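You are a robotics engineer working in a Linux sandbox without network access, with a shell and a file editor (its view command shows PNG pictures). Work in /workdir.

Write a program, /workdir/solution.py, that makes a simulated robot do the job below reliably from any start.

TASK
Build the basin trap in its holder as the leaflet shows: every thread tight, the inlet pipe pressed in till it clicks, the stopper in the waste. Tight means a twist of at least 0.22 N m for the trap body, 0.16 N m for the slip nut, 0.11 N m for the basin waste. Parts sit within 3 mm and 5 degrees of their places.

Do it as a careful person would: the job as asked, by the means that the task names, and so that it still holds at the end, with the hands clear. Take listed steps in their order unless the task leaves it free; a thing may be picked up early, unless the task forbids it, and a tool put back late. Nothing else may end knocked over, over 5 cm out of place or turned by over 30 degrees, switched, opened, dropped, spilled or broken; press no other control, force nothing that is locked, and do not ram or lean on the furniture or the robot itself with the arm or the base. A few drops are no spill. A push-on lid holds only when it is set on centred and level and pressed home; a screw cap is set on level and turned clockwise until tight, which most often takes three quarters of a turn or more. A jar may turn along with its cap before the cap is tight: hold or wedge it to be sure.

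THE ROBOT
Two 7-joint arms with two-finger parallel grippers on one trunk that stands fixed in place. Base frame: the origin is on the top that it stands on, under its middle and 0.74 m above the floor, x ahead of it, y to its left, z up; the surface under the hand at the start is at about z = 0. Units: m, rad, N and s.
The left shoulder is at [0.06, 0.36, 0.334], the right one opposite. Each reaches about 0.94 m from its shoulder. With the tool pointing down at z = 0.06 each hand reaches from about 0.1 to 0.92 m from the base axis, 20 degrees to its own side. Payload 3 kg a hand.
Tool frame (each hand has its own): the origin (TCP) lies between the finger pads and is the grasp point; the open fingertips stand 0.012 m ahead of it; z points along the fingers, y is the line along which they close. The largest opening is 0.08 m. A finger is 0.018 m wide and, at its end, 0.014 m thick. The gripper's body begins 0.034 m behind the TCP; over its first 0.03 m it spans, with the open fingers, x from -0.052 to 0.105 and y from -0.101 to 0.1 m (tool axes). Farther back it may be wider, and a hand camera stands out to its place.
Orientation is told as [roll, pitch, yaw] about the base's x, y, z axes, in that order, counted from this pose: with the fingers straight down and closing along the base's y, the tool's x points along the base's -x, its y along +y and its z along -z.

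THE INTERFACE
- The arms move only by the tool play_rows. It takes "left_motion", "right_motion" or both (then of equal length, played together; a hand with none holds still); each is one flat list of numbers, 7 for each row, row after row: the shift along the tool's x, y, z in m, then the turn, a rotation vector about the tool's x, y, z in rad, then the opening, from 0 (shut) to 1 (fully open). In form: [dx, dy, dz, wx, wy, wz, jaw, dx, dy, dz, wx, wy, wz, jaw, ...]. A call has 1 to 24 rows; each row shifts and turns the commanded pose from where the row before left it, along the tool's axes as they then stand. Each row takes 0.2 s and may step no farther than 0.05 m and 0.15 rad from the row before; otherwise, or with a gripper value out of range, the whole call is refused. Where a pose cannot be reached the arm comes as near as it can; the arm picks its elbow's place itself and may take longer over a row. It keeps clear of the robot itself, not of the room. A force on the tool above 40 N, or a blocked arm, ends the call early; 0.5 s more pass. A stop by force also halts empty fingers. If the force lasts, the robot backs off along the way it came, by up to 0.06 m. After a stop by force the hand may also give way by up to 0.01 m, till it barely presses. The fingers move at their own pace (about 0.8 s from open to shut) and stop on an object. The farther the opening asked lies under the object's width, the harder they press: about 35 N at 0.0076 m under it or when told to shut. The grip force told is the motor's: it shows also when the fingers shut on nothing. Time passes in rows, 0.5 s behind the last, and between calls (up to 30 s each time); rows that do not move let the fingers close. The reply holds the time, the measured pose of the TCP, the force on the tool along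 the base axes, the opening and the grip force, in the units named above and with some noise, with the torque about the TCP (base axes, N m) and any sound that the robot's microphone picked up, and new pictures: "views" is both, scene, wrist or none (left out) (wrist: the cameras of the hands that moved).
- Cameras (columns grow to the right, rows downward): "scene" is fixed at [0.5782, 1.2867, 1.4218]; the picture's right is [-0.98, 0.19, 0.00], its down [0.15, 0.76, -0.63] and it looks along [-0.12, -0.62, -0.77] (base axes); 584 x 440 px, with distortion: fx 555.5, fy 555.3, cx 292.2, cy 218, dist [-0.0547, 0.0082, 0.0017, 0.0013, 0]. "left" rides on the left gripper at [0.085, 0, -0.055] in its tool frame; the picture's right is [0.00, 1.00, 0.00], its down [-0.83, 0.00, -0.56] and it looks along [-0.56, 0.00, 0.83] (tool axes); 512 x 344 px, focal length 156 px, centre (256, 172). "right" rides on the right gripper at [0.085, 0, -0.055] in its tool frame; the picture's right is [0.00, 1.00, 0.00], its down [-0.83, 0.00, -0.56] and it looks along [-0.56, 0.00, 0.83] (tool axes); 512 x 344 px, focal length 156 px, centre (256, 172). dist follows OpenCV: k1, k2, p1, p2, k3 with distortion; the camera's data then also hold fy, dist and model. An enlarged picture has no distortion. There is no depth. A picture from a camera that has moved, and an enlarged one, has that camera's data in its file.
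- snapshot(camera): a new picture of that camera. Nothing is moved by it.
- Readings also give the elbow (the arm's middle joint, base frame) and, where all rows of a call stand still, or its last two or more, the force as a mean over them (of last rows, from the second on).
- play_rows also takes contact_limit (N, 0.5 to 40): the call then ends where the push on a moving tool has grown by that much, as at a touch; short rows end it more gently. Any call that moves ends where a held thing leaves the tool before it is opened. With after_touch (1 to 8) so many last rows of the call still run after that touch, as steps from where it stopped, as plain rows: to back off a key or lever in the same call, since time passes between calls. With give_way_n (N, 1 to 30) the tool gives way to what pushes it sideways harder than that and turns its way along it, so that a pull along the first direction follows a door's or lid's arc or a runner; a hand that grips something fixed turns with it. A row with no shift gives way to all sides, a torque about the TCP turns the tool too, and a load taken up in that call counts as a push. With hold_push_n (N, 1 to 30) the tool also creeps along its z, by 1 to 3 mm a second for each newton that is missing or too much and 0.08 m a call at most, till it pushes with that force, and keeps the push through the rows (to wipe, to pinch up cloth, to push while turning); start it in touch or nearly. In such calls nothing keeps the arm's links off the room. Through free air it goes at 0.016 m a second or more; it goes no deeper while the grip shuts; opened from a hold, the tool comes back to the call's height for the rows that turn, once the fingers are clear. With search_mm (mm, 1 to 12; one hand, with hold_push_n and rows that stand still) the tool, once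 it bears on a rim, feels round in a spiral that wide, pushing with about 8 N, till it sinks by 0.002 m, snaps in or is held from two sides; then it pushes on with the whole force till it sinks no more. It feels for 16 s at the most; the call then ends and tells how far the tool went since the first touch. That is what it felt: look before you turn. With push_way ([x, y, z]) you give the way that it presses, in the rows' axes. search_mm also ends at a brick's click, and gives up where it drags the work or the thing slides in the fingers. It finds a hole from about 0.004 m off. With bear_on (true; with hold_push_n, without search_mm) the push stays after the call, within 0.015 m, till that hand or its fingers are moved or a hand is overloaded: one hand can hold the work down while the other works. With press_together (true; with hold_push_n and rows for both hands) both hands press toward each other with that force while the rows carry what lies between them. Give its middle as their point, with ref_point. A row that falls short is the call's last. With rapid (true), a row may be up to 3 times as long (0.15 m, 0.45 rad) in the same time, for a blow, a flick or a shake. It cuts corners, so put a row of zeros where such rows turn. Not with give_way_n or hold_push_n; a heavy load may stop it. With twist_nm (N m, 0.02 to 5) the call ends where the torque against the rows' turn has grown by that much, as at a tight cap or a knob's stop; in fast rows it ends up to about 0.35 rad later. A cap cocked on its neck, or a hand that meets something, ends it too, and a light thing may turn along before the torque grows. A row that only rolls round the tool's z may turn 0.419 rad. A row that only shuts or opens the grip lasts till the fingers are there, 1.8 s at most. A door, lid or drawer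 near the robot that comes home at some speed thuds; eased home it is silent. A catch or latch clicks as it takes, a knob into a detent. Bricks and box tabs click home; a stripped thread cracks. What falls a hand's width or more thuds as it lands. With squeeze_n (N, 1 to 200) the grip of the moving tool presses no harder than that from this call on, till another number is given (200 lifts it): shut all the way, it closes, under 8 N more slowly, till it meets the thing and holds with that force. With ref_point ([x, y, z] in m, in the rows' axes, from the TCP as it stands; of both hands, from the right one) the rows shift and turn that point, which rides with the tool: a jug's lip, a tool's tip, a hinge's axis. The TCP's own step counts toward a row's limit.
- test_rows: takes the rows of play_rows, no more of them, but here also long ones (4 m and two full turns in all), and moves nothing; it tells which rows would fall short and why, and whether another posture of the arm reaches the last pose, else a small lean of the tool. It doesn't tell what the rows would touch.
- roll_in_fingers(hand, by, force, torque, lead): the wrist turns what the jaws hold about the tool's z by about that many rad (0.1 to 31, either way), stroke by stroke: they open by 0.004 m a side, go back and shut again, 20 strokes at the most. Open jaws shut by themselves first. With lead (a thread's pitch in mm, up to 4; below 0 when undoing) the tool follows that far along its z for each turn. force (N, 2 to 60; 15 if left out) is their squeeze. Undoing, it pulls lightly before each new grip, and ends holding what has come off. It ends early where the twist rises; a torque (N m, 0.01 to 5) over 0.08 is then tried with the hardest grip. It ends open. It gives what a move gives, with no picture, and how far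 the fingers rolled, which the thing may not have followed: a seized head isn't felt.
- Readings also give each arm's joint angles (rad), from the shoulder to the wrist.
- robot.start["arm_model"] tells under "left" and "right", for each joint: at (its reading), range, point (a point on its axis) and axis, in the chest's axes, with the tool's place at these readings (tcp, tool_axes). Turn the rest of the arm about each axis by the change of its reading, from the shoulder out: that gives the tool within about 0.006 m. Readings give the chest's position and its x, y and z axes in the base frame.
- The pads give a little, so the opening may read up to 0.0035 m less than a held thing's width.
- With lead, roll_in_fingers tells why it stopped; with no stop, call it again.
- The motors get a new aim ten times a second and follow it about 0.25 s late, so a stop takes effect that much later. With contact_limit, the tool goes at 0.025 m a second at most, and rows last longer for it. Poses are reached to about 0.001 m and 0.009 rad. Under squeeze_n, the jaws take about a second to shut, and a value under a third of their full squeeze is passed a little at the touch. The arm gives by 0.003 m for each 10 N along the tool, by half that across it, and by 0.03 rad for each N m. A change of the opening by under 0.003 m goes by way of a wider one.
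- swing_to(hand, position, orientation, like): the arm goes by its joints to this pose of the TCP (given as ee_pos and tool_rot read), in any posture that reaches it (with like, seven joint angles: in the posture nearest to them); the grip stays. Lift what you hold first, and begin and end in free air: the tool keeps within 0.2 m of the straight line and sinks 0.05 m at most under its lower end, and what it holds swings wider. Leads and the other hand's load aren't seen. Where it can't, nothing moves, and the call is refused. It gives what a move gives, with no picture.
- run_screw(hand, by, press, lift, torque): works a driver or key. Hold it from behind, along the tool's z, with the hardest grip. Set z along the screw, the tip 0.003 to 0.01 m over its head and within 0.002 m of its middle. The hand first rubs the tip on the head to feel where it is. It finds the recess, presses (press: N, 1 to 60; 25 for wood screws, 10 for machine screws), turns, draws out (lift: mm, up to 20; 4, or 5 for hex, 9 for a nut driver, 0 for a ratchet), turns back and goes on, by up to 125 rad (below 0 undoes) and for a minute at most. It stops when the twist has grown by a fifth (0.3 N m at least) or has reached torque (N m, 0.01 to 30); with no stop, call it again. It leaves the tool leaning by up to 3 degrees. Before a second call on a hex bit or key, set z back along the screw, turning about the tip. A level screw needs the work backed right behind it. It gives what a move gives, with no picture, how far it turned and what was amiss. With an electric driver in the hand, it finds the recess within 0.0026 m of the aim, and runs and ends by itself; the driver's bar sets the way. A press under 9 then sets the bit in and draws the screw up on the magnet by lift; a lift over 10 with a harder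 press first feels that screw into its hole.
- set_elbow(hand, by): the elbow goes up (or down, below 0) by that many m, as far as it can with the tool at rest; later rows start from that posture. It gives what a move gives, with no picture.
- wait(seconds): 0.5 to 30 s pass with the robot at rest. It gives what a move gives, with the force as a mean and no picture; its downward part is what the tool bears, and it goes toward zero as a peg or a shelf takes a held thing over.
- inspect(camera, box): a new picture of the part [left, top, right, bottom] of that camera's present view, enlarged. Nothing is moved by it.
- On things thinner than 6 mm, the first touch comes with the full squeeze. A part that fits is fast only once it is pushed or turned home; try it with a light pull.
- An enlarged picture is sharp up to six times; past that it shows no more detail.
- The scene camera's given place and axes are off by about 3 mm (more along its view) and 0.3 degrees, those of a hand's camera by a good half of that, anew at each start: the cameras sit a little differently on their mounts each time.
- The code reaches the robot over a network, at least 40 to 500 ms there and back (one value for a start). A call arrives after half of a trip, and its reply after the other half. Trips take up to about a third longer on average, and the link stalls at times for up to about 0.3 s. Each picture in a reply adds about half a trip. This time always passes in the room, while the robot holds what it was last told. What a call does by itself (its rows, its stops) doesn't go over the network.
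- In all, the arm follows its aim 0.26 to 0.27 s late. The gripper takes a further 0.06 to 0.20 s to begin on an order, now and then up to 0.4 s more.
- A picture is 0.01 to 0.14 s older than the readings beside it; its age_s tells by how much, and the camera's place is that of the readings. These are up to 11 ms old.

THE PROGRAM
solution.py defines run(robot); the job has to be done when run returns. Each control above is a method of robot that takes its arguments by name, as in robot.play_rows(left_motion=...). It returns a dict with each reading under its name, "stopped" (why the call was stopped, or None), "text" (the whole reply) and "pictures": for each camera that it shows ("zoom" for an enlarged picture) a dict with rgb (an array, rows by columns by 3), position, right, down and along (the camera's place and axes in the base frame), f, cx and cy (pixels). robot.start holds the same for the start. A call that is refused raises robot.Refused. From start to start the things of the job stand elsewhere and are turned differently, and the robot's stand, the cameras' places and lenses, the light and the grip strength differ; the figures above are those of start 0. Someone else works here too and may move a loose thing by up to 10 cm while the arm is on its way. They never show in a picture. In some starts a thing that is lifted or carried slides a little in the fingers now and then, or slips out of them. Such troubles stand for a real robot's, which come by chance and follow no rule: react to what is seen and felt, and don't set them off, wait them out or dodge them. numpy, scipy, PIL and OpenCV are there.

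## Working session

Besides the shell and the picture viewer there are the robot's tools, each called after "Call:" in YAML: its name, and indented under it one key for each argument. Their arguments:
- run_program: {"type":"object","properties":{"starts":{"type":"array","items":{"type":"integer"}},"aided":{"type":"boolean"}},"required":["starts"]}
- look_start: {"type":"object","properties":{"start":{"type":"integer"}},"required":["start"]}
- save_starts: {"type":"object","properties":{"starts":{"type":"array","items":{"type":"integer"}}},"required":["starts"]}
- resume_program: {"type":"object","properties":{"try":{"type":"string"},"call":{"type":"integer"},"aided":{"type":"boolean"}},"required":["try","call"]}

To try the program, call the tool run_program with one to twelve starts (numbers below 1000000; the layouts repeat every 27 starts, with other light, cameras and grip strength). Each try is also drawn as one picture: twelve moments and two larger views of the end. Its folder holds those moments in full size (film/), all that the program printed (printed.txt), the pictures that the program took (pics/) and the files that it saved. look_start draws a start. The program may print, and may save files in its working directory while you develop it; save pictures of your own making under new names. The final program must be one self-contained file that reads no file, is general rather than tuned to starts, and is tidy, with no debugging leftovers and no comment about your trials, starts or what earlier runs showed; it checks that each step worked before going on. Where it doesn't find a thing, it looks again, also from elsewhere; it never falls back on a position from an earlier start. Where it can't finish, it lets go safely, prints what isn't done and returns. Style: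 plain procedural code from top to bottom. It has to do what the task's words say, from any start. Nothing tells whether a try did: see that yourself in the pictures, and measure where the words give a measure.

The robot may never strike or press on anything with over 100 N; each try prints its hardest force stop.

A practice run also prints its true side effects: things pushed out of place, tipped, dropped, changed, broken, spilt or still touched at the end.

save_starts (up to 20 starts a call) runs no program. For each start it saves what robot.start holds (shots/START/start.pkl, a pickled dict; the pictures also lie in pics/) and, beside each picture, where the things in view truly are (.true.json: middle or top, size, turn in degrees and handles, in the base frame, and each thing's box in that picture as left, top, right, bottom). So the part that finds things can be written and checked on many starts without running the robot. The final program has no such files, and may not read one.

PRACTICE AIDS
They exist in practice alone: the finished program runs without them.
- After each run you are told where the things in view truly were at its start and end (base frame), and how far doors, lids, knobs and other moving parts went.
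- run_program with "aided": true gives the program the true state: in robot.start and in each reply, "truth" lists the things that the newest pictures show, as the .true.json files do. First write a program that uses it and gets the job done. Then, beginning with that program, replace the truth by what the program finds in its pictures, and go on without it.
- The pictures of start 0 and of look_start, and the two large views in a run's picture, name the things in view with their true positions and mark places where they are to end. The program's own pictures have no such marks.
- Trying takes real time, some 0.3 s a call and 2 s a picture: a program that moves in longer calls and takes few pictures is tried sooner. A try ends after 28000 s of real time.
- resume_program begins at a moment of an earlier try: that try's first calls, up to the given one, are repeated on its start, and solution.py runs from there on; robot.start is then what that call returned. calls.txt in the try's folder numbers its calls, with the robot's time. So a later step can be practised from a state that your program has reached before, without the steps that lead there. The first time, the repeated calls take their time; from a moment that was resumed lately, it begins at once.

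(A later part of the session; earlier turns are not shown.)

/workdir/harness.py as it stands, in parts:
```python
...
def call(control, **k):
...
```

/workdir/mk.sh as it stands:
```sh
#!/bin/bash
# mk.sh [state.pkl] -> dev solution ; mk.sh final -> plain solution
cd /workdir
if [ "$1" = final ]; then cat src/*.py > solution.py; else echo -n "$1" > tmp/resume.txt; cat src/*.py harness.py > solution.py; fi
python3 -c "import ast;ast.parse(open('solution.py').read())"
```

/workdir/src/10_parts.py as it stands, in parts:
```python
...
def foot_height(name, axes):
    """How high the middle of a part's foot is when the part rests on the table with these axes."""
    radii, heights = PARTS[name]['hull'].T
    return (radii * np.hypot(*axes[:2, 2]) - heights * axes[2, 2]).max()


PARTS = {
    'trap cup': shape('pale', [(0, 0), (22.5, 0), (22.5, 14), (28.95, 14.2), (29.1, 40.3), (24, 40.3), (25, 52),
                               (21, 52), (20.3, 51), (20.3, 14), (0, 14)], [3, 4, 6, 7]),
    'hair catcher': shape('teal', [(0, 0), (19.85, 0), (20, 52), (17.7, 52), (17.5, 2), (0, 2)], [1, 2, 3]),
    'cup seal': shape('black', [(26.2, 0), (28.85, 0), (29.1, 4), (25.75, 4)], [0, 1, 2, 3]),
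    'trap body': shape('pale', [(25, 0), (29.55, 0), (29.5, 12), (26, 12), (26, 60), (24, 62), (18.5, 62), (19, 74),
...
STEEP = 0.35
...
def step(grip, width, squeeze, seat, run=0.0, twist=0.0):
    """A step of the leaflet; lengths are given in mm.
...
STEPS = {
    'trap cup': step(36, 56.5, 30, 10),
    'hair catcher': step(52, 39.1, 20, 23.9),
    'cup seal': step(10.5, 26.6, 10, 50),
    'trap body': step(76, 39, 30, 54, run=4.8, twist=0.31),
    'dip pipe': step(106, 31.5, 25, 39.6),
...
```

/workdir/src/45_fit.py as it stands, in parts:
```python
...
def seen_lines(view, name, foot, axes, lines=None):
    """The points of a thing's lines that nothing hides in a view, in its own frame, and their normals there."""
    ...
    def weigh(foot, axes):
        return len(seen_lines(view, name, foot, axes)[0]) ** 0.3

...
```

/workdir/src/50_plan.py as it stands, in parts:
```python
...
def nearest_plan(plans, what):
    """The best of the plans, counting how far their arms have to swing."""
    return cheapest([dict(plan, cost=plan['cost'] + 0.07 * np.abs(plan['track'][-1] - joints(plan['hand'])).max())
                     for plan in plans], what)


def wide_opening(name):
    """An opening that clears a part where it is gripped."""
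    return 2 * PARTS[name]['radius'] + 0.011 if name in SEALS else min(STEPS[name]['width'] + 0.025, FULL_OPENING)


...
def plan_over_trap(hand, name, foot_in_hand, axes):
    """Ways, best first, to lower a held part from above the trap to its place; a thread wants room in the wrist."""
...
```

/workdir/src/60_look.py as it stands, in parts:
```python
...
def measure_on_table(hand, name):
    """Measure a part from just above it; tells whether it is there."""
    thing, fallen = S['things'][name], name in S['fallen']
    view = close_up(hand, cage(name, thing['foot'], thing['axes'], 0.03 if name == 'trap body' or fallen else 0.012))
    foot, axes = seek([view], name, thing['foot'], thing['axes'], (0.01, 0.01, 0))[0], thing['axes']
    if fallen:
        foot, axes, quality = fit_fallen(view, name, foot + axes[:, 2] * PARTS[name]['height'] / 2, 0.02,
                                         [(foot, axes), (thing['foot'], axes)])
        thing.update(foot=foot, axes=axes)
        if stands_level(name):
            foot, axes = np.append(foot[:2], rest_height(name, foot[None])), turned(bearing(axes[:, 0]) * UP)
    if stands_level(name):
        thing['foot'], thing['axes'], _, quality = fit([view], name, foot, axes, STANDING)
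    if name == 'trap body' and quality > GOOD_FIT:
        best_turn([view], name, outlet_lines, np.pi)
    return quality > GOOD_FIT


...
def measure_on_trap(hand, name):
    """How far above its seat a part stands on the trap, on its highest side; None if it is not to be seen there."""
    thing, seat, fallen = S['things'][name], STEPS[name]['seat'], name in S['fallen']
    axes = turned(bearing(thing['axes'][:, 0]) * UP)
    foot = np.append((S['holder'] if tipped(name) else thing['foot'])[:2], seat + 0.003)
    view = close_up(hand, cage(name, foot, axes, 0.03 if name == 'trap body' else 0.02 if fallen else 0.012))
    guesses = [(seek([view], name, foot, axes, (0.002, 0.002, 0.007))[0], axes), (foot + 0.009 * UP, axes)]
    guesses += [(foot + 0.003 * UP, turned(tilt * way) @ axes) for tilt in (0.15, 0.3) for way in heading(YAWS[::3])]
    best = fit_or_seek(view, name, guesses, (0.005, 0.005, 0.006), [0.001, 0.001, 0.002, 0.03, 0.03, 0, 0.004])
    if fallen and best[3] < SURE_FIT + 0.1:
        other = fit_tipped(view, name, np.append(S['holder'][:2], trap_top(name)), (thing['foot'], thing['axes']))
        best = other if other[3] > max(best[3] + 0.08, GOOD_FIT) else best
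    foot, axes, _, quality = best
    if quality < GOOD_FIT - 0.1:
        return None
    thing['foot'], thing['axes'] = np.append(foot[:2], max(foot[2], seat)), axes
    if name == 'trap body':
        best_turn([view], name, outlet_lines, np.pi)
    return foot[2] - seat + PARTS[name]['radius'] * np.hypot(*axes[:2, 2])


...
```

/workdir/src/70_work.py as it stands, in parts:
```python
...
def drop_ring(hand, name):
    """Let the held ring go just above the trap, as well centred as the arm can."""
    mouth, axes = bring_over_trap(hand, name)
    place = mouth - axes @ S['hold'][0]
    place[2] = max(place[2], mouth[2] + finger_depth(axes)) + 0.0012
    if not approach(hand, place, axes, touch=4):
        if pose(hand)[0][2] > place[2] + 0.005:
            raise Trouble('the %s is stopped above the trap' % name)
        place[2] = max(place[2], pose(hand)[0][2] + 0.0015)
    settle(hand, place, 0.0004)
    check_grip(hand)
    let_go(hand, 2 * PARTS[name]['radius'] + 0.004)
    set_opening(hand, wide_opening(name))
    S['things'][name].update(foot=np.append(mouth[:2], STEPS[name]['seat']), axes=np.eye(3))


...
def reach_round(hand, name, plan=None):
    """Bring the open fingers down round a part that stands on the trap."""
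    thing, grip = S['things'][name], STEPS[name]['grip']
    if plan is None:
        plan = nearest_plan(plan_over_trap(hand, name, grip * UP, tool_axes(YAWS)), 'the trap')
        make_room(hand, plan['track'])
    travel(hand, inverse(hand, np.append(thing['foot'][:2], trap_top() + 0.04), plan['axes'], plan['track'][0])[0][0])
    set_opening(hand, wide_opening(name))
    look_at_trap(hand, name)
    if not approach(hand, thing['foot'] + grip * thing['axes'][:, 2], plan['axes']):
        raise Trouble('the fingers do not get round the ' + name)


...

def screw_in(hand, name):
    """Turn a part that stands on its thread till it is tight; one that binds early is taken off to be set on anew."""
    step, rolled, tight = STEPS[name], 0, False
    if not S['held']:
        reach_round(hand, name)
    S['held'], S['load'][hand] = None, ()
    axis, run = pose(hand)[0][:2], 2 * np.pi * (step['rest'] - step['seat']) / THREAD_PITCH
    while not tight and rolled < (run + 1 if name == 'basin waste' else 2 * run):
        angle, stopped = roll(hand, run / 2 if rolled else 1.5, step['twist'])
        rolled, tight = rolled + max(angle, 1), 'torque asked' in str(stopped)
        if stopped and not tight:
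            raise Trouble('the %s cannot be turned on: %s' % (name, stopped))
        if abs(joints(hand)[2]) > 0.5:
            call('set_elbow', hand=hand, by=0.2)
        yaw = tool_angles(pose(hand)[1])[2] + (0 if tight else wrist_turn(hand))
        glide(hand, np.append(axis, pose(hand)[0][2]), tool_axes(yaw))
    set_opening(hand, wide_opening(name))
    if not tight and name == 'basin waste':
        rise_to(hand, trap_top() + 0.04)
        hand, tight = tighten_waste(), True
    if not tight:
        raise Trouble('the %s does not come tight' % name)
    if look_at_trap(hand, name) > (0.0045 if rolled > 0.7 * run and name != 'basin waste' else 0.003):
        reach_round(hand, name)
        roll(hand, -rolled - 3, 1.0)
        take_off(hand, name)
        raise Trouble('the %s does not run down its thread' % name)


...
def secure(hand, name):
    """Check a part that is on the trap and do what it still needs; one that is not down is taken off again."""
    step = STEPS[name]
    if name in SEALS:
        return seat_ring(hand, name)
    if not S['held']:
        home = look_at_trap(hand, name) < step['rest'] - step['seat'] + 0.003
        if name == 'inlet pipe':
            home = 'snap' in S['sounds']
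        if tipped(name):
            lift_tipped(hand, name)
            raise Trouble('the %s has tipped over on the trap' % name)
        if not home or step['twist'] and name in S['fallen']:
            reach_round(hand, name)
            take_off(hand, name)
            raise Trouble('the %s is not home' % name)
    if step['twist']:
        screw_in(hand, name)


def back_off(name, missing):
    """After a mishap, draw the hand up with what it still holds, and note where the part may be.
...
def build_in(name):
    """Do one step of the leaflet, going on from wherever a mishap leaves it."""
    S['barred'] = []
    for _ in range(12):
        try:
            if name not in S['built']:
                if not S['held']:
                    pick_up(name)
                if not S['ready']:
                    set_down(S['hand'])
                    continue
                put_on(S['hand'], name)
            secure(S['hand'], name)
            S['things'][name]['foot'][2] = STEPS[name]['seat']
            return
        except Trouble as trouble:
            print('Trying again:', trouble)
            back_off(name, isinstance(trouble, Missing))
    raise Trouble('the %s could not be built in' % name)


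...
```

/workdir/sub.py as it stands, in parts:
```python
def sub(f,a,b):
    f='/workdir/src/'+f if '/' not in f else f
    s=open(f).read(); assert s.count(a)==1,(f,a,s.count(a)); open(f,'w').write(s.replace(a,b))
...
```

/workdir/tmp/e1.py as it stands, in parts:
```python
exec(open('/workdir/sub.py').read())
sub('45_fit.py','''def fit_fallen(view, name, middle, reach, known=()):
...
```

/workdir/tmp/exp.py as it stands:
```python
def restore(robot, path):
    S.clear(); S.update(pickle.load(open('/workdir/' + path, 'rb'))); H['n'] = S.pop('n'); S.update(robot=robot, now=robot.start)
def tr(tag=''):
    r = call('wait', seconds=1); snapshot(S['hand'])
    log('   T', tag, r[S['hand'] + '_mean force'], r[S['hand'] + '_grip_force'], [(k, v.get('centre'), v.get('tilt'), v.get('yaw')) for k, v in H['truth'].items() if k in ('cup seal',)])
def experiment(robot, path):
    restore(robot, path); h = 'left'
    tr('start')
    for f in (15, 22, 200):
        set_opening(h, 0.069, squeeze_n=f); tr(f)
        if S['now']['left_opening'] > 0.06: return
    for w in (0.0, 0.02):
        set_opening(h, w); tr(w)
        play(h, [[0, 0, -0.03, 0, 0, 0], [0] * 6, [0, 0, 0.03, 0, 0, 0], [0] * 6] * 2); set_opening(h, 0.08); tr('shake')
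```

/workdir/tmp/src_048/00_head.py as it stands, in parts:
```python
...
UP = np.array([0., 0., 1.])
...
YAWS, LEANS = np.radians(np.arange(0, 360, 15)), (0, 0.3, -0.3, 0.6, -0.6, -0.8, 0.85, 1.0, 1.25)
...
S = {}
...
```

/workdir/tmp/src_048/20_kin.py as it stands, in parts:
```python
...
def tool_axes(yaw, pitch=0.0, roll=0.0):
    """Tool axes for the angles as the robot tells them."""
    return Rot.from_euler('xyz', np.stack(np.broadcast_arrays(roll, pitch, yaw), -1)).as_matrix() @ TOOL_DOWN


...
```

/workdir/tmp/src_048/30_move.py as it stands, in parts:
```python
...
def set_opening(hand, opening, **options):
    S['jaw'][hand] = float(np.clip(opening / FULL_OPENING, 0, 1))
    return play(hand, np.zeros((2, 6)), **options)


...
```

```bash
cd /workdir; cat src/45_fit.py; cat src/40_see.py
```

```text
# ---------------------------------------------------------------- measuring by edges

# The shares of a thing's lines that edges bear out in a fit that is taken, and in one that is beyond doubt.
GOOD_FIT, SURE_FIT = 0.52, 0.65
# The share of a chrome part that does not mirror the table.
CHROME_SHARE = 0.5
# How far a fit may move a part that stands level, and one that may lie in any pose.
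STANDING, FALLEN = [0.003, 0.003, 0, 0, 0, 0, 0.007], [0.003, 0.003, 0.002, 0.08, 0.08, 0.1, 0.004]


def edge_field(view, blur=0.0):
    """Products of the picture's slopes, from which follows how sharp an edge is in any direction."""
    if 'field' not in view:
        smooth = cv2.GaussianBlur(np.sqrt(view['rgb'] + 4), (0, 0), 0.9)
        across, down = cv2.Sobel(smooth, -1, 1, 0, ksize=1), cv2.Sobel(smooth, -1, 0, 1, ksize=1)
        view['field'] = np.dstack([(a * b).sum(-1) for a, b in ((across, across), (across, down), (down, down))])
    return cv2.GaussianBlur(view['field'], (0, 0), blur) if blur else view['field']


def sharpness(field, pixels, normals):
    """How much more the picture changes along the normals than across them."""
    xx, xy, yy = np.moveaxis(sample(field, pixels), -1, 0)
    x, y = normals[..., 0], normals[..., 1]
    return np.sqrt(np.maximum((xx - yy) * (x * x - y * y) + 4 * xy * x * y, 0))


def hidden_by_part(name, points, eye):
    """Which points lie behind a part; the points and the eye are given in the part's frame."""
    part = PARTS[name]
    if 'section' not in part:
        section = cv2.fillPoly(np.zeros((480, 140), np.uint8), [np.int32(np.round(part['outline'] * 4000)) + 1], 1)
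        part['section'] = cv2.erode(np.column_stack([section[:, 1], section[:, 1:]]), np.ones((3, 3), np.uint8))
    rays = points[:, None] + np.arange(0.0015, 0.15, 0.0008)[:, None] * unit(eye - points)[:, None]
    hidden = sample(part['section'], np.dstack([np.hypot(rays[..., 0], rays[..., 1]), rays[..., 2]]) * 4000 + 1) > 0
    if name == 'trap body':
        for near, far, radius in OUTLET + [0.0003, -0.0003, -0.0003]:
            hidden |= ((rays[..., 0] > near) & (rays[..., 0] < far)
                       & (np.hypot(rays[..., 1], rays[..., 2] - OUTLET_HEIGHT) < radius))
    return hidden.any(1)


def outlet_lines(eye):
    """Points on the rims and the contour of the trap body's outlet, with their directions."""
    axis, eye = np.eye(3)[0], eye - OUTLET_HEIGHT * UP
    around = np.roll(heading(np.linspace(0, 2 * np.pi, 40, endpoint=False)), 1, -1)
    points = [reach * axis + OUTLET[1, 2] * around for reach in OUTLET[1, :2]]
    directions = [np.cross(axis, around)] * 2
    for near, far, radius in OUTLET:
        for side in (1, -1):
            angle = np.arctan2(eye[2], eye[1]) + side * np.arccos(min(radius / np.hypot(*eye[1:]), 1))
            points.append(np.linspace(near, far, 8)[1:-1, None] * axis + radius * np.roll(heading(angle), 1))
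            directions.append(np.tile(axis, (6, 1)))
    return np.vstack(points) + OUTLET_HEIGHT * UP, np.vstack(directions)


def hex_lines(eye):
    """Points on the lower edges of the cup's hex foot that face the eye, with their directions."""
    outward = np.repeat(heading(np.arange(6) * np.pi / 3), 12, 0)
    along = np.cross(UP, outward)
    points = HEX_FOOT * (outward + np.tile(np.linspace(-0.5, 0.5, 12), 6)[:, None] * along)
    facing = ((eye - points) * outward).sum(1) > 0
    return points[facing], along[facing]


def round_lines(name, eye):
    """Points on the rims and the contour of a turned part, with their directions."""
    outline, around = PARTS[name]['outline'], heading(np.linspace(0, 2 * np.pi, 72, endpoint=False))
    points = [radius * around + height * UP for radius, height in PARTS[name]['rims']]
    directions = [np.cross(UP, around)] * len(points)
    distance, facing = np.hypot(*eye[:2]), bearing(eye)
    for low, high in zip(outline, outline[1:]):
        if high[1] - low[1] > 0.012 and abs(high[0] - low[0]) < 0.0004 and distance > 1.3 * low[0]:
            wall = np.linspace(low, high, int((high[1] - low[1]) / 0.003))[1:-1]
            for side in (1, -1):
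                points.append(wall[:, :1] * heading(facing + side * np.arccos(low[0] / distance)) + wall[:, 1:] * UP)
                directions.append(np.tile(UP, (len(wall), 1)))
    return np.vstack(points), np.vstack(directions)


def holder_lines():
    """Points on the upper edges of the holder's socket and plate, with their directions."""
    corners = heading(np.radians(np.arange(30, 391, 60))) / np.cos(np.pi / 6)
    rings = [corners * apothem + HOLDER_TOP * UP for apothem in HOLDER_HEXAGONS]
    rings.append(np.array([(1, 1, 1), (-1, 1, 1), (-1, -1, 1), (1, -1, 1), (1, 1, 1)]) * HOLDER_PLATE)
    sides = [(a, b) for ring in rings for a, b in zip(ring, ring[1:])]
    return (np.vstack([np.linspace(a, b, 16)[1:-1] for a, b in sides]),
            np.vstack([np.tile(unit(b - a), (14, 1)) for a, b in sides]))


def hidden_by_others(name, points, eye):
    """Which points of a thing lie behind the other parts near it."""
    hidden = np.zeros(len(points), bool)
    for other, thing in S['things'].items():
        if other != name and len(points) and np.linalg.norm(thing['foot'][:2] - points[0, :2]) < 0.12:
            inward = np.linalg.inv(thing['axes']).T
            hidden |= hidden_by_part(other, (points - thing['foot']) @ inward, (eye - thing['foot']) @ inward)
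    return hidden


def seen_lines(view, name, foot, axes, lines=None):
    """The points of a thing's lines that nothing hides in a view, in its own frame, and their normals there."""
    eye = camera(view)[0]
    if name == 'holder':
        local, directions = holder_lines()
    else:
        own_eye = np.linalg.solve(axes, eye - foot)
        local, directions = lines(own_eye) if lines else round_lines(name, own_eye)
        seen = ~hidden_by_part(name, local, own_eye)
        local, directions = local[seen], directions[seen]
    points = foot + local @ axes.T
    pixels = project(view, points)
    seen = in_picture(view, pixels, 3) & ~hidden_by_robot(view, points, 0.0) & ~hidden_by_others(name, points, eye)
    along = unit(project(view, points + 1e-4 * directions @ axes.T) - pixels + 1e-9)
    return local[seen], (along[:, ::-1] * [-1, 1])[seen]


def seek(views, name, foot, axes, reach):
    """The place within reach along the base axes at which a thing's lines lie best on edges, and how well."""
    lines = [seen_lines(view, name, foot, axes) for view in views]
    step = max(np.linalg.norm(reach) / 16, 0.0005)
    offsets = np.stack(np.meshgrid(*[np.arange(-int(r / step), int(r / step) + 1) * step for r in reach]), -1)
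    feet = foot + offsets.reshape(-1, 3)
    scores = np.zeros(len(feet))
    for view, (local, normals) in zip(views, lines):
        blur = 0.3 * step * view['f'] / np.linalg.norm(foot - view['place'])
        pixels = project(view, feet[:, None] + local[::2] @ axes.T)
        scores += np.tanh(sharpness(edge_field(view, blur), pixels, normals[::2]) / 0.5).sum(1)
    return feet[scores.argmax()], scores.max() / max(sum(len(local[::2]) for local, _ in lines), 20)


def nearest_edges(view, pixels, normals, reach):
    """How far along the normals the best near edge lies from each pixel, and how much to trust it."""
    offsets, rows = np.arange(-reach - 0.5, reach + 0.6, 0.5), np.arange(len(pixels))
    sharp = sharpness(edge_field(view, 0.6), pixels[:, None] + offsets[:, None] * normals[:, None], normals[:, None])
    peaks = (sharp[:, 1:-1] >= sharp[:, 2:]) & (sharp[:, 1:-1] >= sharp[:, :-2])
    best = np.argmax(peaks * sharp[:, 1:-1] * np.exp(-0.5 * (offsets[1:-1] / reach) ** 2), 1)
    window = np.clip(best[:, None] + 1 + np.arange(-4, 5), 0, len(offsets) - 1)
    top = sharp[rows, best + 1]
    mass = np.maximum(sharp[rows[:, None], window] - 0.75 * top[:, None], 0) + 1e-9
    return (mass * offsets[window]).sum(1) / mass.sum(1), peaks[rows, best] * ramp(top, 0.08, 0.5)


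def fit(views, name, foot, axes, spread, reaches=(6, 4, 3, 3), about=None):
    """Adjust a thing's pose to the views' edges.

    Spread tells how far to trust, in this order: its place and its turn (in the frame given as about, else at its
    foot along the base axes), its width, and the place and the turn of the camera on its mount.
    Gives the foot, the axes, the mount's error and the share of the thing's lines that edges bear out.
    """
    error, spread = S['mount error'][views[0]['hand']], np.pad(spread, (0, 13 - len(spread)))
    free, change = np.eye(13)[spread > 0], np.zeros(13)
    origin, frame = about or (foot, np.eye(3))

    def posed(change):
        turn = turned(frame @ change[3:6])
        return origin + frame @ change[:3] + turn @ (foot - origin), turn @ axes

    def pixels(change, view, local):
        place, turn = posed(change)
        return project(view, place + (local + change[6] * local * [1, 1, 0]) @ turn.T, error + change[7:])

    for reach in reaches:
        slopes, offsets, trust = [], [], []
        for view in views:
            local, normals = seen_lines(view, name, *posed(change))
            here = pixels(change, view, local)
            offset, weight = nearest_edges(view, here, normals, reach)
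            slopes.append([((pixels(change + 1e-6 * one, view, local) - here) * normals).sum(1) / 1e-6 for one in free])
            offsets.append(offset)
            trust.append(weight)
        slopes, offsets, trust = np.hstack(slopes).T, np.hstack(offsets), np.hstack(trust)
        move, stiffness = np.zeros(len(free)), (free @ spread) ** -2.0
        for _ in range(6):
            weight = trust / (1 + ((offsets - slopes @ move) / (reach / 4)) ** 2) / 9
            move = np.linalg.solve(slopes.T @ (slopes * weight[:, None]) + np.diag(stiffness),
                                   slopes.T @ (weight * offsets) - stiffness * (free @ change))
        change = change + move @ free
    borne_out = (np.sqrt(trust) * (np.abs(offsets - slopes @ move) < 1.5)).sum() / max(len(trust), 40)
    return *posed(change), error + change[7:], borne_out


def wide_reaches(view, foot, distance):
    """The reaches in pixels for a fit that may be off by a distance."""
    wide = max(distance * view['f'] / np.linalg.norm(foot - view['place']), 4)
    return wide, (wide + 4) / 2, 4, 3, 3


def likely_guesses(view, name, guesses, reach, weigh=lambda foot, axes: 1):
    """The few most promising of these guesses of a part's foot and axes, each moved within reach."""
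    sought = [(*seek([view], name, *guess, reach), guess[1]) for guess in guesses]
    sought.sort(key=lambda one: -one[1] * weigh(one[0], one[2]))
    return [(foot, axes) for foot, _, axes in sought[:8]]


def fit_or_seek(view, name, guesses, reach, spread, about=None, tilt_cost=0.0):
    """Fit a part from the first of the guesses; if that is poor, a clearly better fit from any of them wins."""
    def merit(one):
        return one[3] - tilt_cost * np.linalg.norm(one[1][:, 2] - guesses[0][1][:, 2])

    first = fit([view], name, *guesses[0], spread, wide_reaches(view, guesses[0][0], 0.0015), about)
    if first[3] > SURE_FIT:
        return first
    other = max((fit([view], name, *guess, spread, about=about)
                 for guess in likely_guesses(view, name, guesses, reach)), key=merit)
    return other if merit(other) > merit(first) + 0.12 else first


def likeness(view, name):
    """How much each pixel of a view has a part's colour."""
    classes = colour_classes(cv2.GaussianBlur(view['rgb'], (0, 0), 1) * S['balance'][view['hand']])
    return classes[PARTS[name]['colour']] * (1 - classes['wood'])


def surfaces(name, foot, axes):
    """A part's surfaces as grids of points; the second of the trap body's is its outlet."""
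    around = heading(YAWS)
    grids = [[radius * around + height * UP for radius, height in PARTS[name]['outline']]]
    if name == 'trap body':
        grids.append([np.roll(radius * around + reach * UP, 1, -1) + OUTLET_HEIGHT * UP
                      for *ends, radius in OUTLET for reach in ends])
    return [foot + np.array(grid) @ axes.T for grid in grids]


def outside_by(view, grids, place):
    """How far each pixel lies outside of what the surfaces cover, in metres at a place's distance; below 0 inside."""
    mask = np.zeros(view['rgb'].shape[:2], np.uint8)
    for grid in grids:
        pixels = np.int32(np.round(project(view, grid)))
        if (np.abs(pixels) < 5000).all():
            corners = [np.roll(pixels, step, (0, 1)) for step in ((0, 0), (0, 1), (1, 1), (1, 0))]
            for facet in np.stack(corners, 2).reshape(-1, 4, 2):
                cv2.fillConvexPoly(mask, facet, 1)
    pixels = cv2.distanceTransform(1 - mask, cv2.DIST_L2, 3) - cv2.distanceTransform(mask, cv2.DIST_L2, 3)
    return pixels * np.linalg.norm(place - view['place']) / view['f']


def clear_of_others(view, name, place):
    """Which pixels show no other known thing that could be taken for a part near this place."""
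    grids = [grid for other, thing in S['things'].items() if other != name
             for grid in surfaces(other, thing['foot'], thing['axes'])]
    if PARTS[name]['colour'] in ('pale', 'chrome'):
        plate = np.array([(1, 1, 0), (-1, 1, 0), (-1, -1, 0), (1, -1, 0)]) * HOLDER_PLATE
        socket = heading(np.radians(np.arange(30, 360, 60))) * HOLDER_HEXAGONS[1] / np.cos(np.pi / 6)
        grids += [np.array([placed(ring, S['holder'][None])[0] for ring in (rim, rim + top * UP, 0 * rim + top * UP)])
                  for rim, top in ((plate, HOLDER_PLATE[2]), (socket, HOLDER_TOP))]
    return outside_by(view, grids, place) > 0.003


def fit_fallen(view, name, middle, reach, known=()):
    """Fit a part that lies near a place in any pose, on the table or on the holder or the board there.

    The best fit is that whose lines lie on edges and whose colour ends at its outline; known poses have a start.
    """
    part = PARTS[name]
    under = max([top for thing, (x, y, radius, top) in obstacles() if thing in ('holder', 'board')
                 and np.hypot(middle[0] - x, middle[1] - y) < radius + part['radius']] + [0])
    poses = [(0, 0)] + [(np.pi, 0)] * (name not in (*SEALS, 'waste stopper'))
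    poses += [(tilt, yaw) for tilt in part['lying'] for yaw in YAWS]
    poses += [(0.25, yaw) for yaw in YAWS[::3] if under]
    guesses = []
    for tilt, yaw in poses:
        axes = turned(yaw * UP) @ turned([0, tilt, 0])
        foot = middle - axes[:, 2] * part['height'] / 2
        guesses.append((np.append(foot[:2], foot_height(name, axes) + under / 2), axes))
    colour, clear = likeness(view, name), clear_of_others(view, name, middle)

    def contrast(foot, axes):
        distance = outside_by(view, surfaces(name, foot, axes)[:1], middle)
        inside, outside = ((colour * clear)[band].sum() / max(clear[band].sum(), 0.3 * band.sum(), 1)
                           for band in (np.abs(distance - side) < 0.002 for side in (-0.0028, 0.0028)))
        return np.clip((inside - outside) / (CHROME_SHARE if part['colour'] == 'chrome' else 1), 0.01, 1)

    fits = [fit([view], name, *guess, FALLEN, wide_reaches(view, middle, 0.0035))
            for guess in [*known, *likely_guesses(view, name, guesses, (reach, reach, under / 2), contrast)]]
    merits = np.array([np.sqrt(quality * contrast(foot, axes)) for foot, axes, _, quality in fits])
    best = np.argmax(merits + 0.06 * (np.arange(len(fits)) < len(known)))
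    return *fits[best][:2], merits[best]


def fit_tipped(view, name, mouth, known):
    """Fit a part that leans in the trap's mouth or lies on it; a pose that shows more lines counts for more."""
    height, radius, guesses = PARTS[name]['height'], PARTS[name]['radius'], []
    for tilt in np.linspace(STEEP, np.pi, 12):
        for yaw in np.linspace(0, 2 * np.pi, int(23 * np.sin(tilt)) + 1, endpoint=False):
            axes = turned(yaw * UP) @ turned([0, tilt, 0])
            guesses.append((mouth + (foot_height(name, axes) - 0.01) * UP - axes[:, 2] * [1, 1, 0] * height / 2, axes))
            guesses += [(mouth, axes)] * int(tilt < 0.9 and height > radius)

    def weigh(foot, axes):
        return len(seen_lines(view, name, foot, axes)[0]) ** 0.3

    def refined(guesses):
        return [fit([view], name, *fit([view], name, *guess, FALLEN, wide_reaches(view, mouth, 0.0035))[:2], FALLEN)
                for guess in guesses]

    fits = refined([known, *likely_guesses(view, name, guesses, (0.013, 0.013, 0.011), weigh)])
    upended = [(foot + height * axes[:, 2], axes * [1, -1, -1]) for foot, axes, _, _ in fits]
    fits += refined(likely_guesses(view, name, upended, (0.008, 0.008, 0.008)))
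    return max(fits, key=lambda one: one[3] * weigh(*one[:2]))


def best_turn(views, name, lines, reach):
    """Turn a part about its own axis, within reach, to where the lines lie best on edges; gives how well they do."""
    thing, scores = S['things'][name], []
    turns = np.arange(-reach, reach, np.radians(1 if reach < 1 else 3))
    fields = [edge_field(view, 1.5) for view in views]
    for turn in turns:
        axes, total, count = thing['axes'] @ turned(turn * UP), 0, 15
        for view, field in zip(views, fields):
            local, normals = seen_lines(view, name, thing['foot'], axes, lines)
            total += np.tanh(sharpness(field, project(view, thing['foot'] + local @ axes.T), normals) / 0.5).sum()
            count += len(local)
        scores.append(total / count)
    offsets = wrap(turns - turns[np.argmax(scores)], 2 * reach)
    weight = np.maximum(np.array(scores) - 0.8 * max(scores), 1e-9) * (np.abs(offsets) < 0.15)
    thing['axes'] = thing['axes'] @ turned((turns[np.argmax(scores)] + weight @ offsets / weight.sum()) * UP)
    return max(scores)


def best_ring(view, name, colour, poses):
    """Of poses of a ring, each as its foot, the bearing of its high side and its tilt, the one most in its colour."""
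    outline, around = PARTS[name]['outline'], heading(np.linspace(0, 2 * np.pi, 30, endpoint=False))
    inset = outline.mean(0) + 0.6 * (outline - outline.mean(0))
    feet, angles, tilts = (np.array(values) for values in zip(*poses))
    axes = turned(tilts[:, None] * np.cross(heading(angles), UP))
    local = np.vstack([radius * around + height * UP for radius, height in inset])
    points = feet[:, None] + local @ axes.swapaxes(1, 2)
    values, matches = sample(colour, project(view, points)), []
    for index in np.argsort(-values.sum(1))[:60]:
        seen = ~hidden_by_others(name, points[index], camera(view)[0])
        matches.append((values[index, seen].sum() / max(seen.sum(), 20), index))
    return max(matches)[0], poses[max(matches)[1]]

# ---------------------------------------------------------------- pictures

def view_of(hand, picture):
    """A picture with its camera's data and the places of the arms when it was taken."""
    return dict(hand=hand, place=np.array(picture['position']), rgb=np.array(picture['rgb'], np.float32),
                axes=np.array([picture['right'], picture['down'], picture['along']]).T, f=picture['f'],
                middle=np.array([picture['cx'], picture['cy']]) - 0.5, readings=S['now'])


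def camera(view, error=None):
    """The true place and axes of a view's camera, given how it sits on its mount."""
    error = S['mount error'][view['hand']] if error is None else error
    return view['place'] + view['axes'] @ error[:3], view['axes'] @ turned(error[3:])


def project(view, points, error=None):
    place, axes = camera(view, error)
    local = (points - place) @ axes
    return local[..., :2] / np.maximum(local[..., 2:], 1e-3) * view['f'] + view['middle']


def in_picture(view, pixels, border=1):
    return ((pixels > border) & (pixels < np.array(view['rgb'].shape[1::-1]) - 1 - border)).all(-1)


def sample(image, pixels):
    """The image's values at rows of places between pixels; zero outside."""
    flat = np.asarray(pixels, np.float32).reshape(-1, 2)
    padded = np.resize(flat, (len(flat) // 1024 + 1, 1024, 2))
    values = cv2.remap(image, padded, None, cv2.INTER_LINEAR).reshape(-1, *image.shape[2:])
    return values[:len(flat)].reshape(pixels.shape[:-1] + image.shape[2:])


def present_view(hand):
    """The wide view that the hand's camera has now, without a picture."""
    (tcp, axes), view = pose(hand), S['lens'][hand]
    return dict(view, place=tcp + axes @ view['place'], axes=axes @ view['axes'])


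def snapshot(hand):
    return view_of(hand, call('snapshot', camera=hand)['pictures'][hand])


def enlarge(hand, box):
    return view_of(hand, call('inspect', camera=hand, box=[int(v) for v in box])['pictures']['zoom'])


def close_up(hand, points):
    """An enlarged picture that shows all of the points."""
    view = present_view(hand)
    pixels, size = project(view, points), np.array(view['rgb'].shape[1::-1])
    half = size * np.clip((np.ptp(pixels, axis=0) / size).max(), 1 / 6, 1) / 2
    middle = np.clip((pixels.min(0) + pixels.max(0)) / 2, half, size - half)
    return enlarge(hand, [*(middle - half), *(middle + half)])


def cage(name, foot, axes, margin):
    """Points that enclose a part with a margin."""
    around = heading(np.linspace(0, 2 * np.pi, 12, endpoint=False)) * (PARTS[name]['radius'] + margin)
    return foot + np.vstack([around, around + PARTS[name]['height'] * UP]) @ axes.T


def hidden_by_robot(view, points, swell=0.004):
    """Which of the points lie behind the robot's arms, feet or mast as the view's camera sees them."""
    eye, readings = camera(view)[0], view['readings']
    balls = [robot_balls(hand, readings[hand + '_joint angles'], readings[hand + '_opening']) for hand in HANDS]
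    middles = np.vstack([STAND_BALLS[:, :3]] + [ball[0][0] for ball in balls]) - eye
    radii = np.concatenate([STAND_BALLS[:, 3]] + [ball[1] for ball in balls]) + swell
    keep = np.linalg.norm(middles, axis=1) > radii + 0.01
    rays = points - eye
    length = np.linalg.norm(rays, axis=1, keepdims=True)
    along = rays / length @ middles[keep].T
    nearest = np.clip(along, 0, length)
    return ((middles[keep] ** 2).sum(1) - 2 * nearest * along + nearest ** 2 < radii[keep] ** 2).any(1)


def ramp(value, low, high):
    return np.clip((value - low) / (high - low), 0, 1).astype(np.float32)


def colour_classes(rgb):
    """How much each pixel looks like each kind of thing, in a picture balanced on the table's colour."""
    total = rgb.sum(-1) + 12
    red, green, blue = np.moveaxis(rgb, -1, 0)
    blueness, greenness, light = (blue - red) / total, (2 * green - red - blue) / total, total / 234
    plain, lit = ramp(np.abs(greenness), 0.14, 0.08), ramp(light, 0.3, 0.5)
    table = ramp(blueness, 0.10, 0.16) * plain * ramp(light, 0.22, 0.36)
    groove = light / cv2.morphologyEx(light, cv2.MORPH_CLOSE, np.ones((9, 9)))
    grey = ramp(blueness, 0.16, 0.1) * ramp(blueness, -0.09, -0.04) * plain
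    return dict(
        table=table, pale=grey * lit,
        chrome=np.maximum(1 - table, ramp(light, 1.4, 1.8)) * ramp(blueness, -0.2, -0.12) * lit * plain,
        teal=ramp(greenness, 0.07, 0.14) * ramp(blueness, 0.05, 0.12),
        black=np.maximum(ramp(light, 0.7, 0.5) * grey, ramp(groove, 0.85, 0.6) * plain * ramp(blueness, 0.16, 0.1)),
        red=ramp(greenness, -0.07, -0.16) * ramp(blueness, -0.1, -0.2),
        blue=ramp(blueness, 0.22, 0.28) * ramp(greenness, 0.04, -0.02),
        wood=ramp(blueness, -0.03, -0.08) * ramp(greenness, -0.14, -0.08))
```

```bash
cd /workdir; cat > tmp/ed.py <<'EOF'
exec(open('/workdir/sub.py').read())
sub('70_work', """        if not home or step['twist'] and name in S['fallen']:
""", """        if not home:
""")
sub('70_work', '''    """Bring the open fingers down round a part that stands on the trap."""
    thing, grip = S['things'][name], STEPS[name]['grip']
    if plan is None:
        plan = nearest_plan(plan_over_trap(hand, name, grip * UP, tool_axes(YAWS)), 'the trap')
''', '''    """Bring the open fingers down round a part that stands on the trap, so that they will close across its axis."""
    thing, grip = S['things'][name], STEPS[name]['grip']
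    if plan is None:
        plan = nearest_plan([dict(one, cost=one['cost'] + 200 * (one['axes'][:, 1] @ thing['axes'][:, 2]) ** 2)
                             for one in plan_over_trap(hand, name, grip * UP, tool_axes(YAWS))], 'the trap')
''')
sub('70_work', '''def screw_in(hand, name):
''', '''def come_clear(hand, name):
    """Open the fingers wide after a hard grip; a light grip first frees a part that clings to a pad and pulls on it."""
    for _ in range(4):
        set_opening(hand, 0, squeeze_n=10)
        set_opening(hand, wide_opening(name))
        if np.linalg.norm(call('wait', seconds=1)[hand + '_mean force']) < 0.7:
            return


def screw_in(hand, name):
''')
sub('70_work', '''    set_opening(hand, wide_opening(name))
    if not tight and name == 'basin waste':
''', '''    come_clear(hand, name)
    if not tight and name == 'basin waste':
''')
sub('70_work', '''    """Do one step of the leaflet, going on from wherever a mishap leaves it."""
    S['barred'] = []
    for _ in range(12):
''', '''    """Do one step of the leaflet, going on from wherever a mishap leaves it; every third mishap calls for a new grip."""
    S['barred'] = []
    for attempt in range(14):
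''')
sub('70_work', '''            back_off(name, isinstance(trouble, Missing))
''', '''            back_off(name, isinstance(trouble, Missing))
            S['ready'] = S['ready'] and attempt % 3 < 2
''')
sub('45_fit', '''    """Fit a part that leans in the trap's mouth or lies on it; a pose that shows more lines counts for more."""
    height, radius, guesses = PARTS[name]['height'], PARTS[name]['radius'], []
    for tilt in np.linspace(STEEP, np.pi, 12):
''', '''    """Fit a part that leans out of the trap's mouth or lies on it; a pose that shows more lines counts for more."""
    height, radius, guesses = PARTS[name]['height'], PARTS[name]['radius'], []
    for tilt in (0, *np.linspace(STEEP, np.pi, 12)):
''')
sub('45_fit', '''        return len(seen_lines(view, name, foot, axes)[0]) ** 0.3
''', '''        stands_out = foot[2] + foot_height(name, -axes) > mouth[2] + 0.006
        return stands_out * len(seen_lines(view, name, foot, axes)[0]) ** 0.3
''')
sub('45_fit', "(0.013, 0.013, 0.011), weigh)", "(0.016, 0.016, 0.011), weigh)")
sub('60_look', "0.03 if name == 'trap body' else 0.02 if fallen else 0.012", "0.03 if name == 'trap body' or fallen else 0.012")
EOF
cat sub.py; python3 tmp/ed.py; awk 'length>120{print FILENAME": "FNR}' src/*.py; ls tmp | tail -40
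```

```text
def sub(f,a,b):
    f='/workdir/src/'+f if '/' not in f else f
    s=open(f).read(); assert s.count(a)==1,(f,a,s.count(a)); open(f,'w').write(s.replace(a,b))
def between(f,a,b,new):
    f='/workdir/src/'+f if '/' not in f else f
    s=open(f).read(); i=s.index(a); j=s.index(b,i) if b else len(s); open(f,'w').write(s[:i]+new+s[j:])
st.py
st2.py
st3.py
state_A.pkl
state_B.pkl
state_C.pkl
state_D.pkl
state_E.pkl
state_a.pkl
state_b.pkl
state_c.pkl
state_d.pkl
state_e.pkl
state_f.pkl
state_g.pkl
state_h.pkl
state_i.pkl
state_j.pkl
state_k.pkl
state_l.pkl
state_m.pkl
state_n.pkl
state_o.pkl
state_p.pkl
state_q.pkl
state_r.pkl
state_s.pkl
state_t.pkl
state_u.pkl
state_v.pkl
state_w.pkl
state_x.pkl
state_y.pkl
state_z.pkl
t.py
t1.py
t2.py
top.py
tri.py
v43.py
  File "/workdir/tmp/ed.py", line 2, in <module>
    sub('70_work', """        if not home or step['twist'] and name in S['fallen']:
    ~~~^^^^^^^^^^^^^^^^^^^^^^^^^^^^^^^^^^^^^^^^^^^^^^^^^^^^^^^^^^^^^^^^^^^^^^^^^^^^
    """, """        if not home:
    ^^^^^^^^^^^^^^^^^^^^^^^^^^^^
    """)
    ^^^^
  File "<string>", line 3, in sub
FileNotFoundError: [Errno 2] No such file or directory: '/workdir/src/70_work'
```

```bash
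cd /workdir; sed -i -E "s/sub\('([0-9]+_[a-z]+)'/sub('\1.py'/" tmp/ed.py; cat >> tmp/ed.py <<'EOF'
sub('45_fit.py', '''    return max(fits, key=lambda one: one[3] * weigh(*one[:2]))
''', '''    return max([(*known, None, 0), *fits], key=lambda one: one[3] * weigh(*one[:2]))
''')
EOF
python3 tmp/ed.py; awk 'length>120{print FILENAME": "FNR}' src/*.py; grep -h "^   T " runs/05[456]*/log.txt | head -30
```

```text
src/70_work.py: 412
   T [('trap cup', [0.313, 0.113, 0.039], 6, -14.0), ('trap body', [0.31, 0.104, 0.094], 6, -137.0), ('slip nut', [0.324, 0.113, 0.132], 6, -166.0)]
   T [('trap cup', [0.313, 0.113, 0.039], 6, -14.0), ('trap body', [0.31, 0.104, 0.094], 6, -137.0), ('slip nut', [0.324, 0.113, 0.132], 6, -166.0)]
   T shut [-0.11, 0.23, 0.08] 10.6 [('trap cup', [0.311, 0.113, 0.036], 0, -14.0), ('slip nut', [0.311, 0.112, 0.13], 0, -166.0)]
   T open56 [0.27, 0.08, -0.14] 0.1 [('trap cup', [0.311, 0.113, 0.036], 0, -14.0), ('slip nut', [0.311, 0.113, 0.13], 0, -166.0)]
   T down [0.09, 0.02, -0.1] 0.2 [('trap cup', [0.311, 0.113, 0.036], 0, -14.0), ('slip nut', [0.311, 0.113, 0.13], 0, -166.0)]
   T down [-0.11, 0.21, 0.17] 0.0 [('trap cup', [0.311, 0.113, 0.036], 0, -14.0), ('slip nut', [0.311, 0.113, 0.13], 0, -166.0)]
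   T turn [0.12, -0.08, -0.09] 0.2 [('trap cup', [0.311, 0.113, 0.036], 0, -14.0), ('slip nut', [0.311, 0.113, 0.13], 0, -166.0)]
   T hard [-0.01, 0.21, 0.09] 35.2 [('trap cup', [0.311, 0.113, 0.036], 0, -14.0), ('slip nut', [0.312, 0.113, 0.13], 0, -166.0)]
   T open56 [-0.01, -0.28, -0.1] 0.0 [('trap cup', [0.311, 0.113, 0.036], 0, -14.0), ('slip nut', [0.311, 0.113, 0.13], 0, -166.0)]
   T start [0.07, -0.16, -0.11] 0.1 [('cup seal', [0.342, 0.155, 0.105], 4, 157.0)]
   T 15 [-0.12, 0.05, 0.0] 0.0 [('cup seal', [0.342, 0.155, 0.105], 4, 157.0)]
   T 22 [-0.1, 0.06, -0.04] 0.1 [('cup seal', [0.342, 0.155, 0.105], 4, 157.0)]
   T 200 [0.12, 0.13, -0.29] 0.0 [('cup seal', [0.342, 0.155, 0.105], 4, 157.0)]
   T 0.0 [0.07, -0.17, 0.27] 27.1 [('cup seal', [0.329, 0.168, 0.106], 3, 157.0)]
   T shake [-0.03, -0.01, -0.02] 0.0 [('cup seal', [0.343, 0.152, 0.106], 3, 158.0)]
   T 0.02 [-0.2, 0.06, -0.15] 0.0 [('cup seal', [0.338, 0.157, 0.105], 3, 158.0)]
   T shake [0.06, 0.08, 0.08] 0.1 [('cup seal', [0.339, 0.153, 0.107], 3, 158.0)]
```

```bash
cd /workdir; python3 - <<'EOF'
exec(open('/workdir/sub.py').read())
sub('70_work.py', '''going on from wherever a mishap leaves it; every third mishap calls for a new grip."""''', '''going on from wherever a mishap leaves it, after every third with a new grip."""''')
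EOF
awk 'length>120{print FILENAME": "FNR}' src/*.py; cp exp_trap.py tmp/exp.py; ./mk.sh; cat tmp/probe.txt; cat rep.sh
```

```text
none
#!/bin/bash
# rep.sh RUNPREFIX : notable lines of the logs
for d in /workdir/runs/$1*; do echo "=== $d"; grep -nE 'PRINT (Try|Stop|Lett)|SLIP|SHORT|REFUSED|NOT found|search_mm|crack|thud|Traceback|setdown|fallen|ring \[|force on the tool (exc|above)|blocked' $d/log.txt | cut -c1-${2:-170}; done
```

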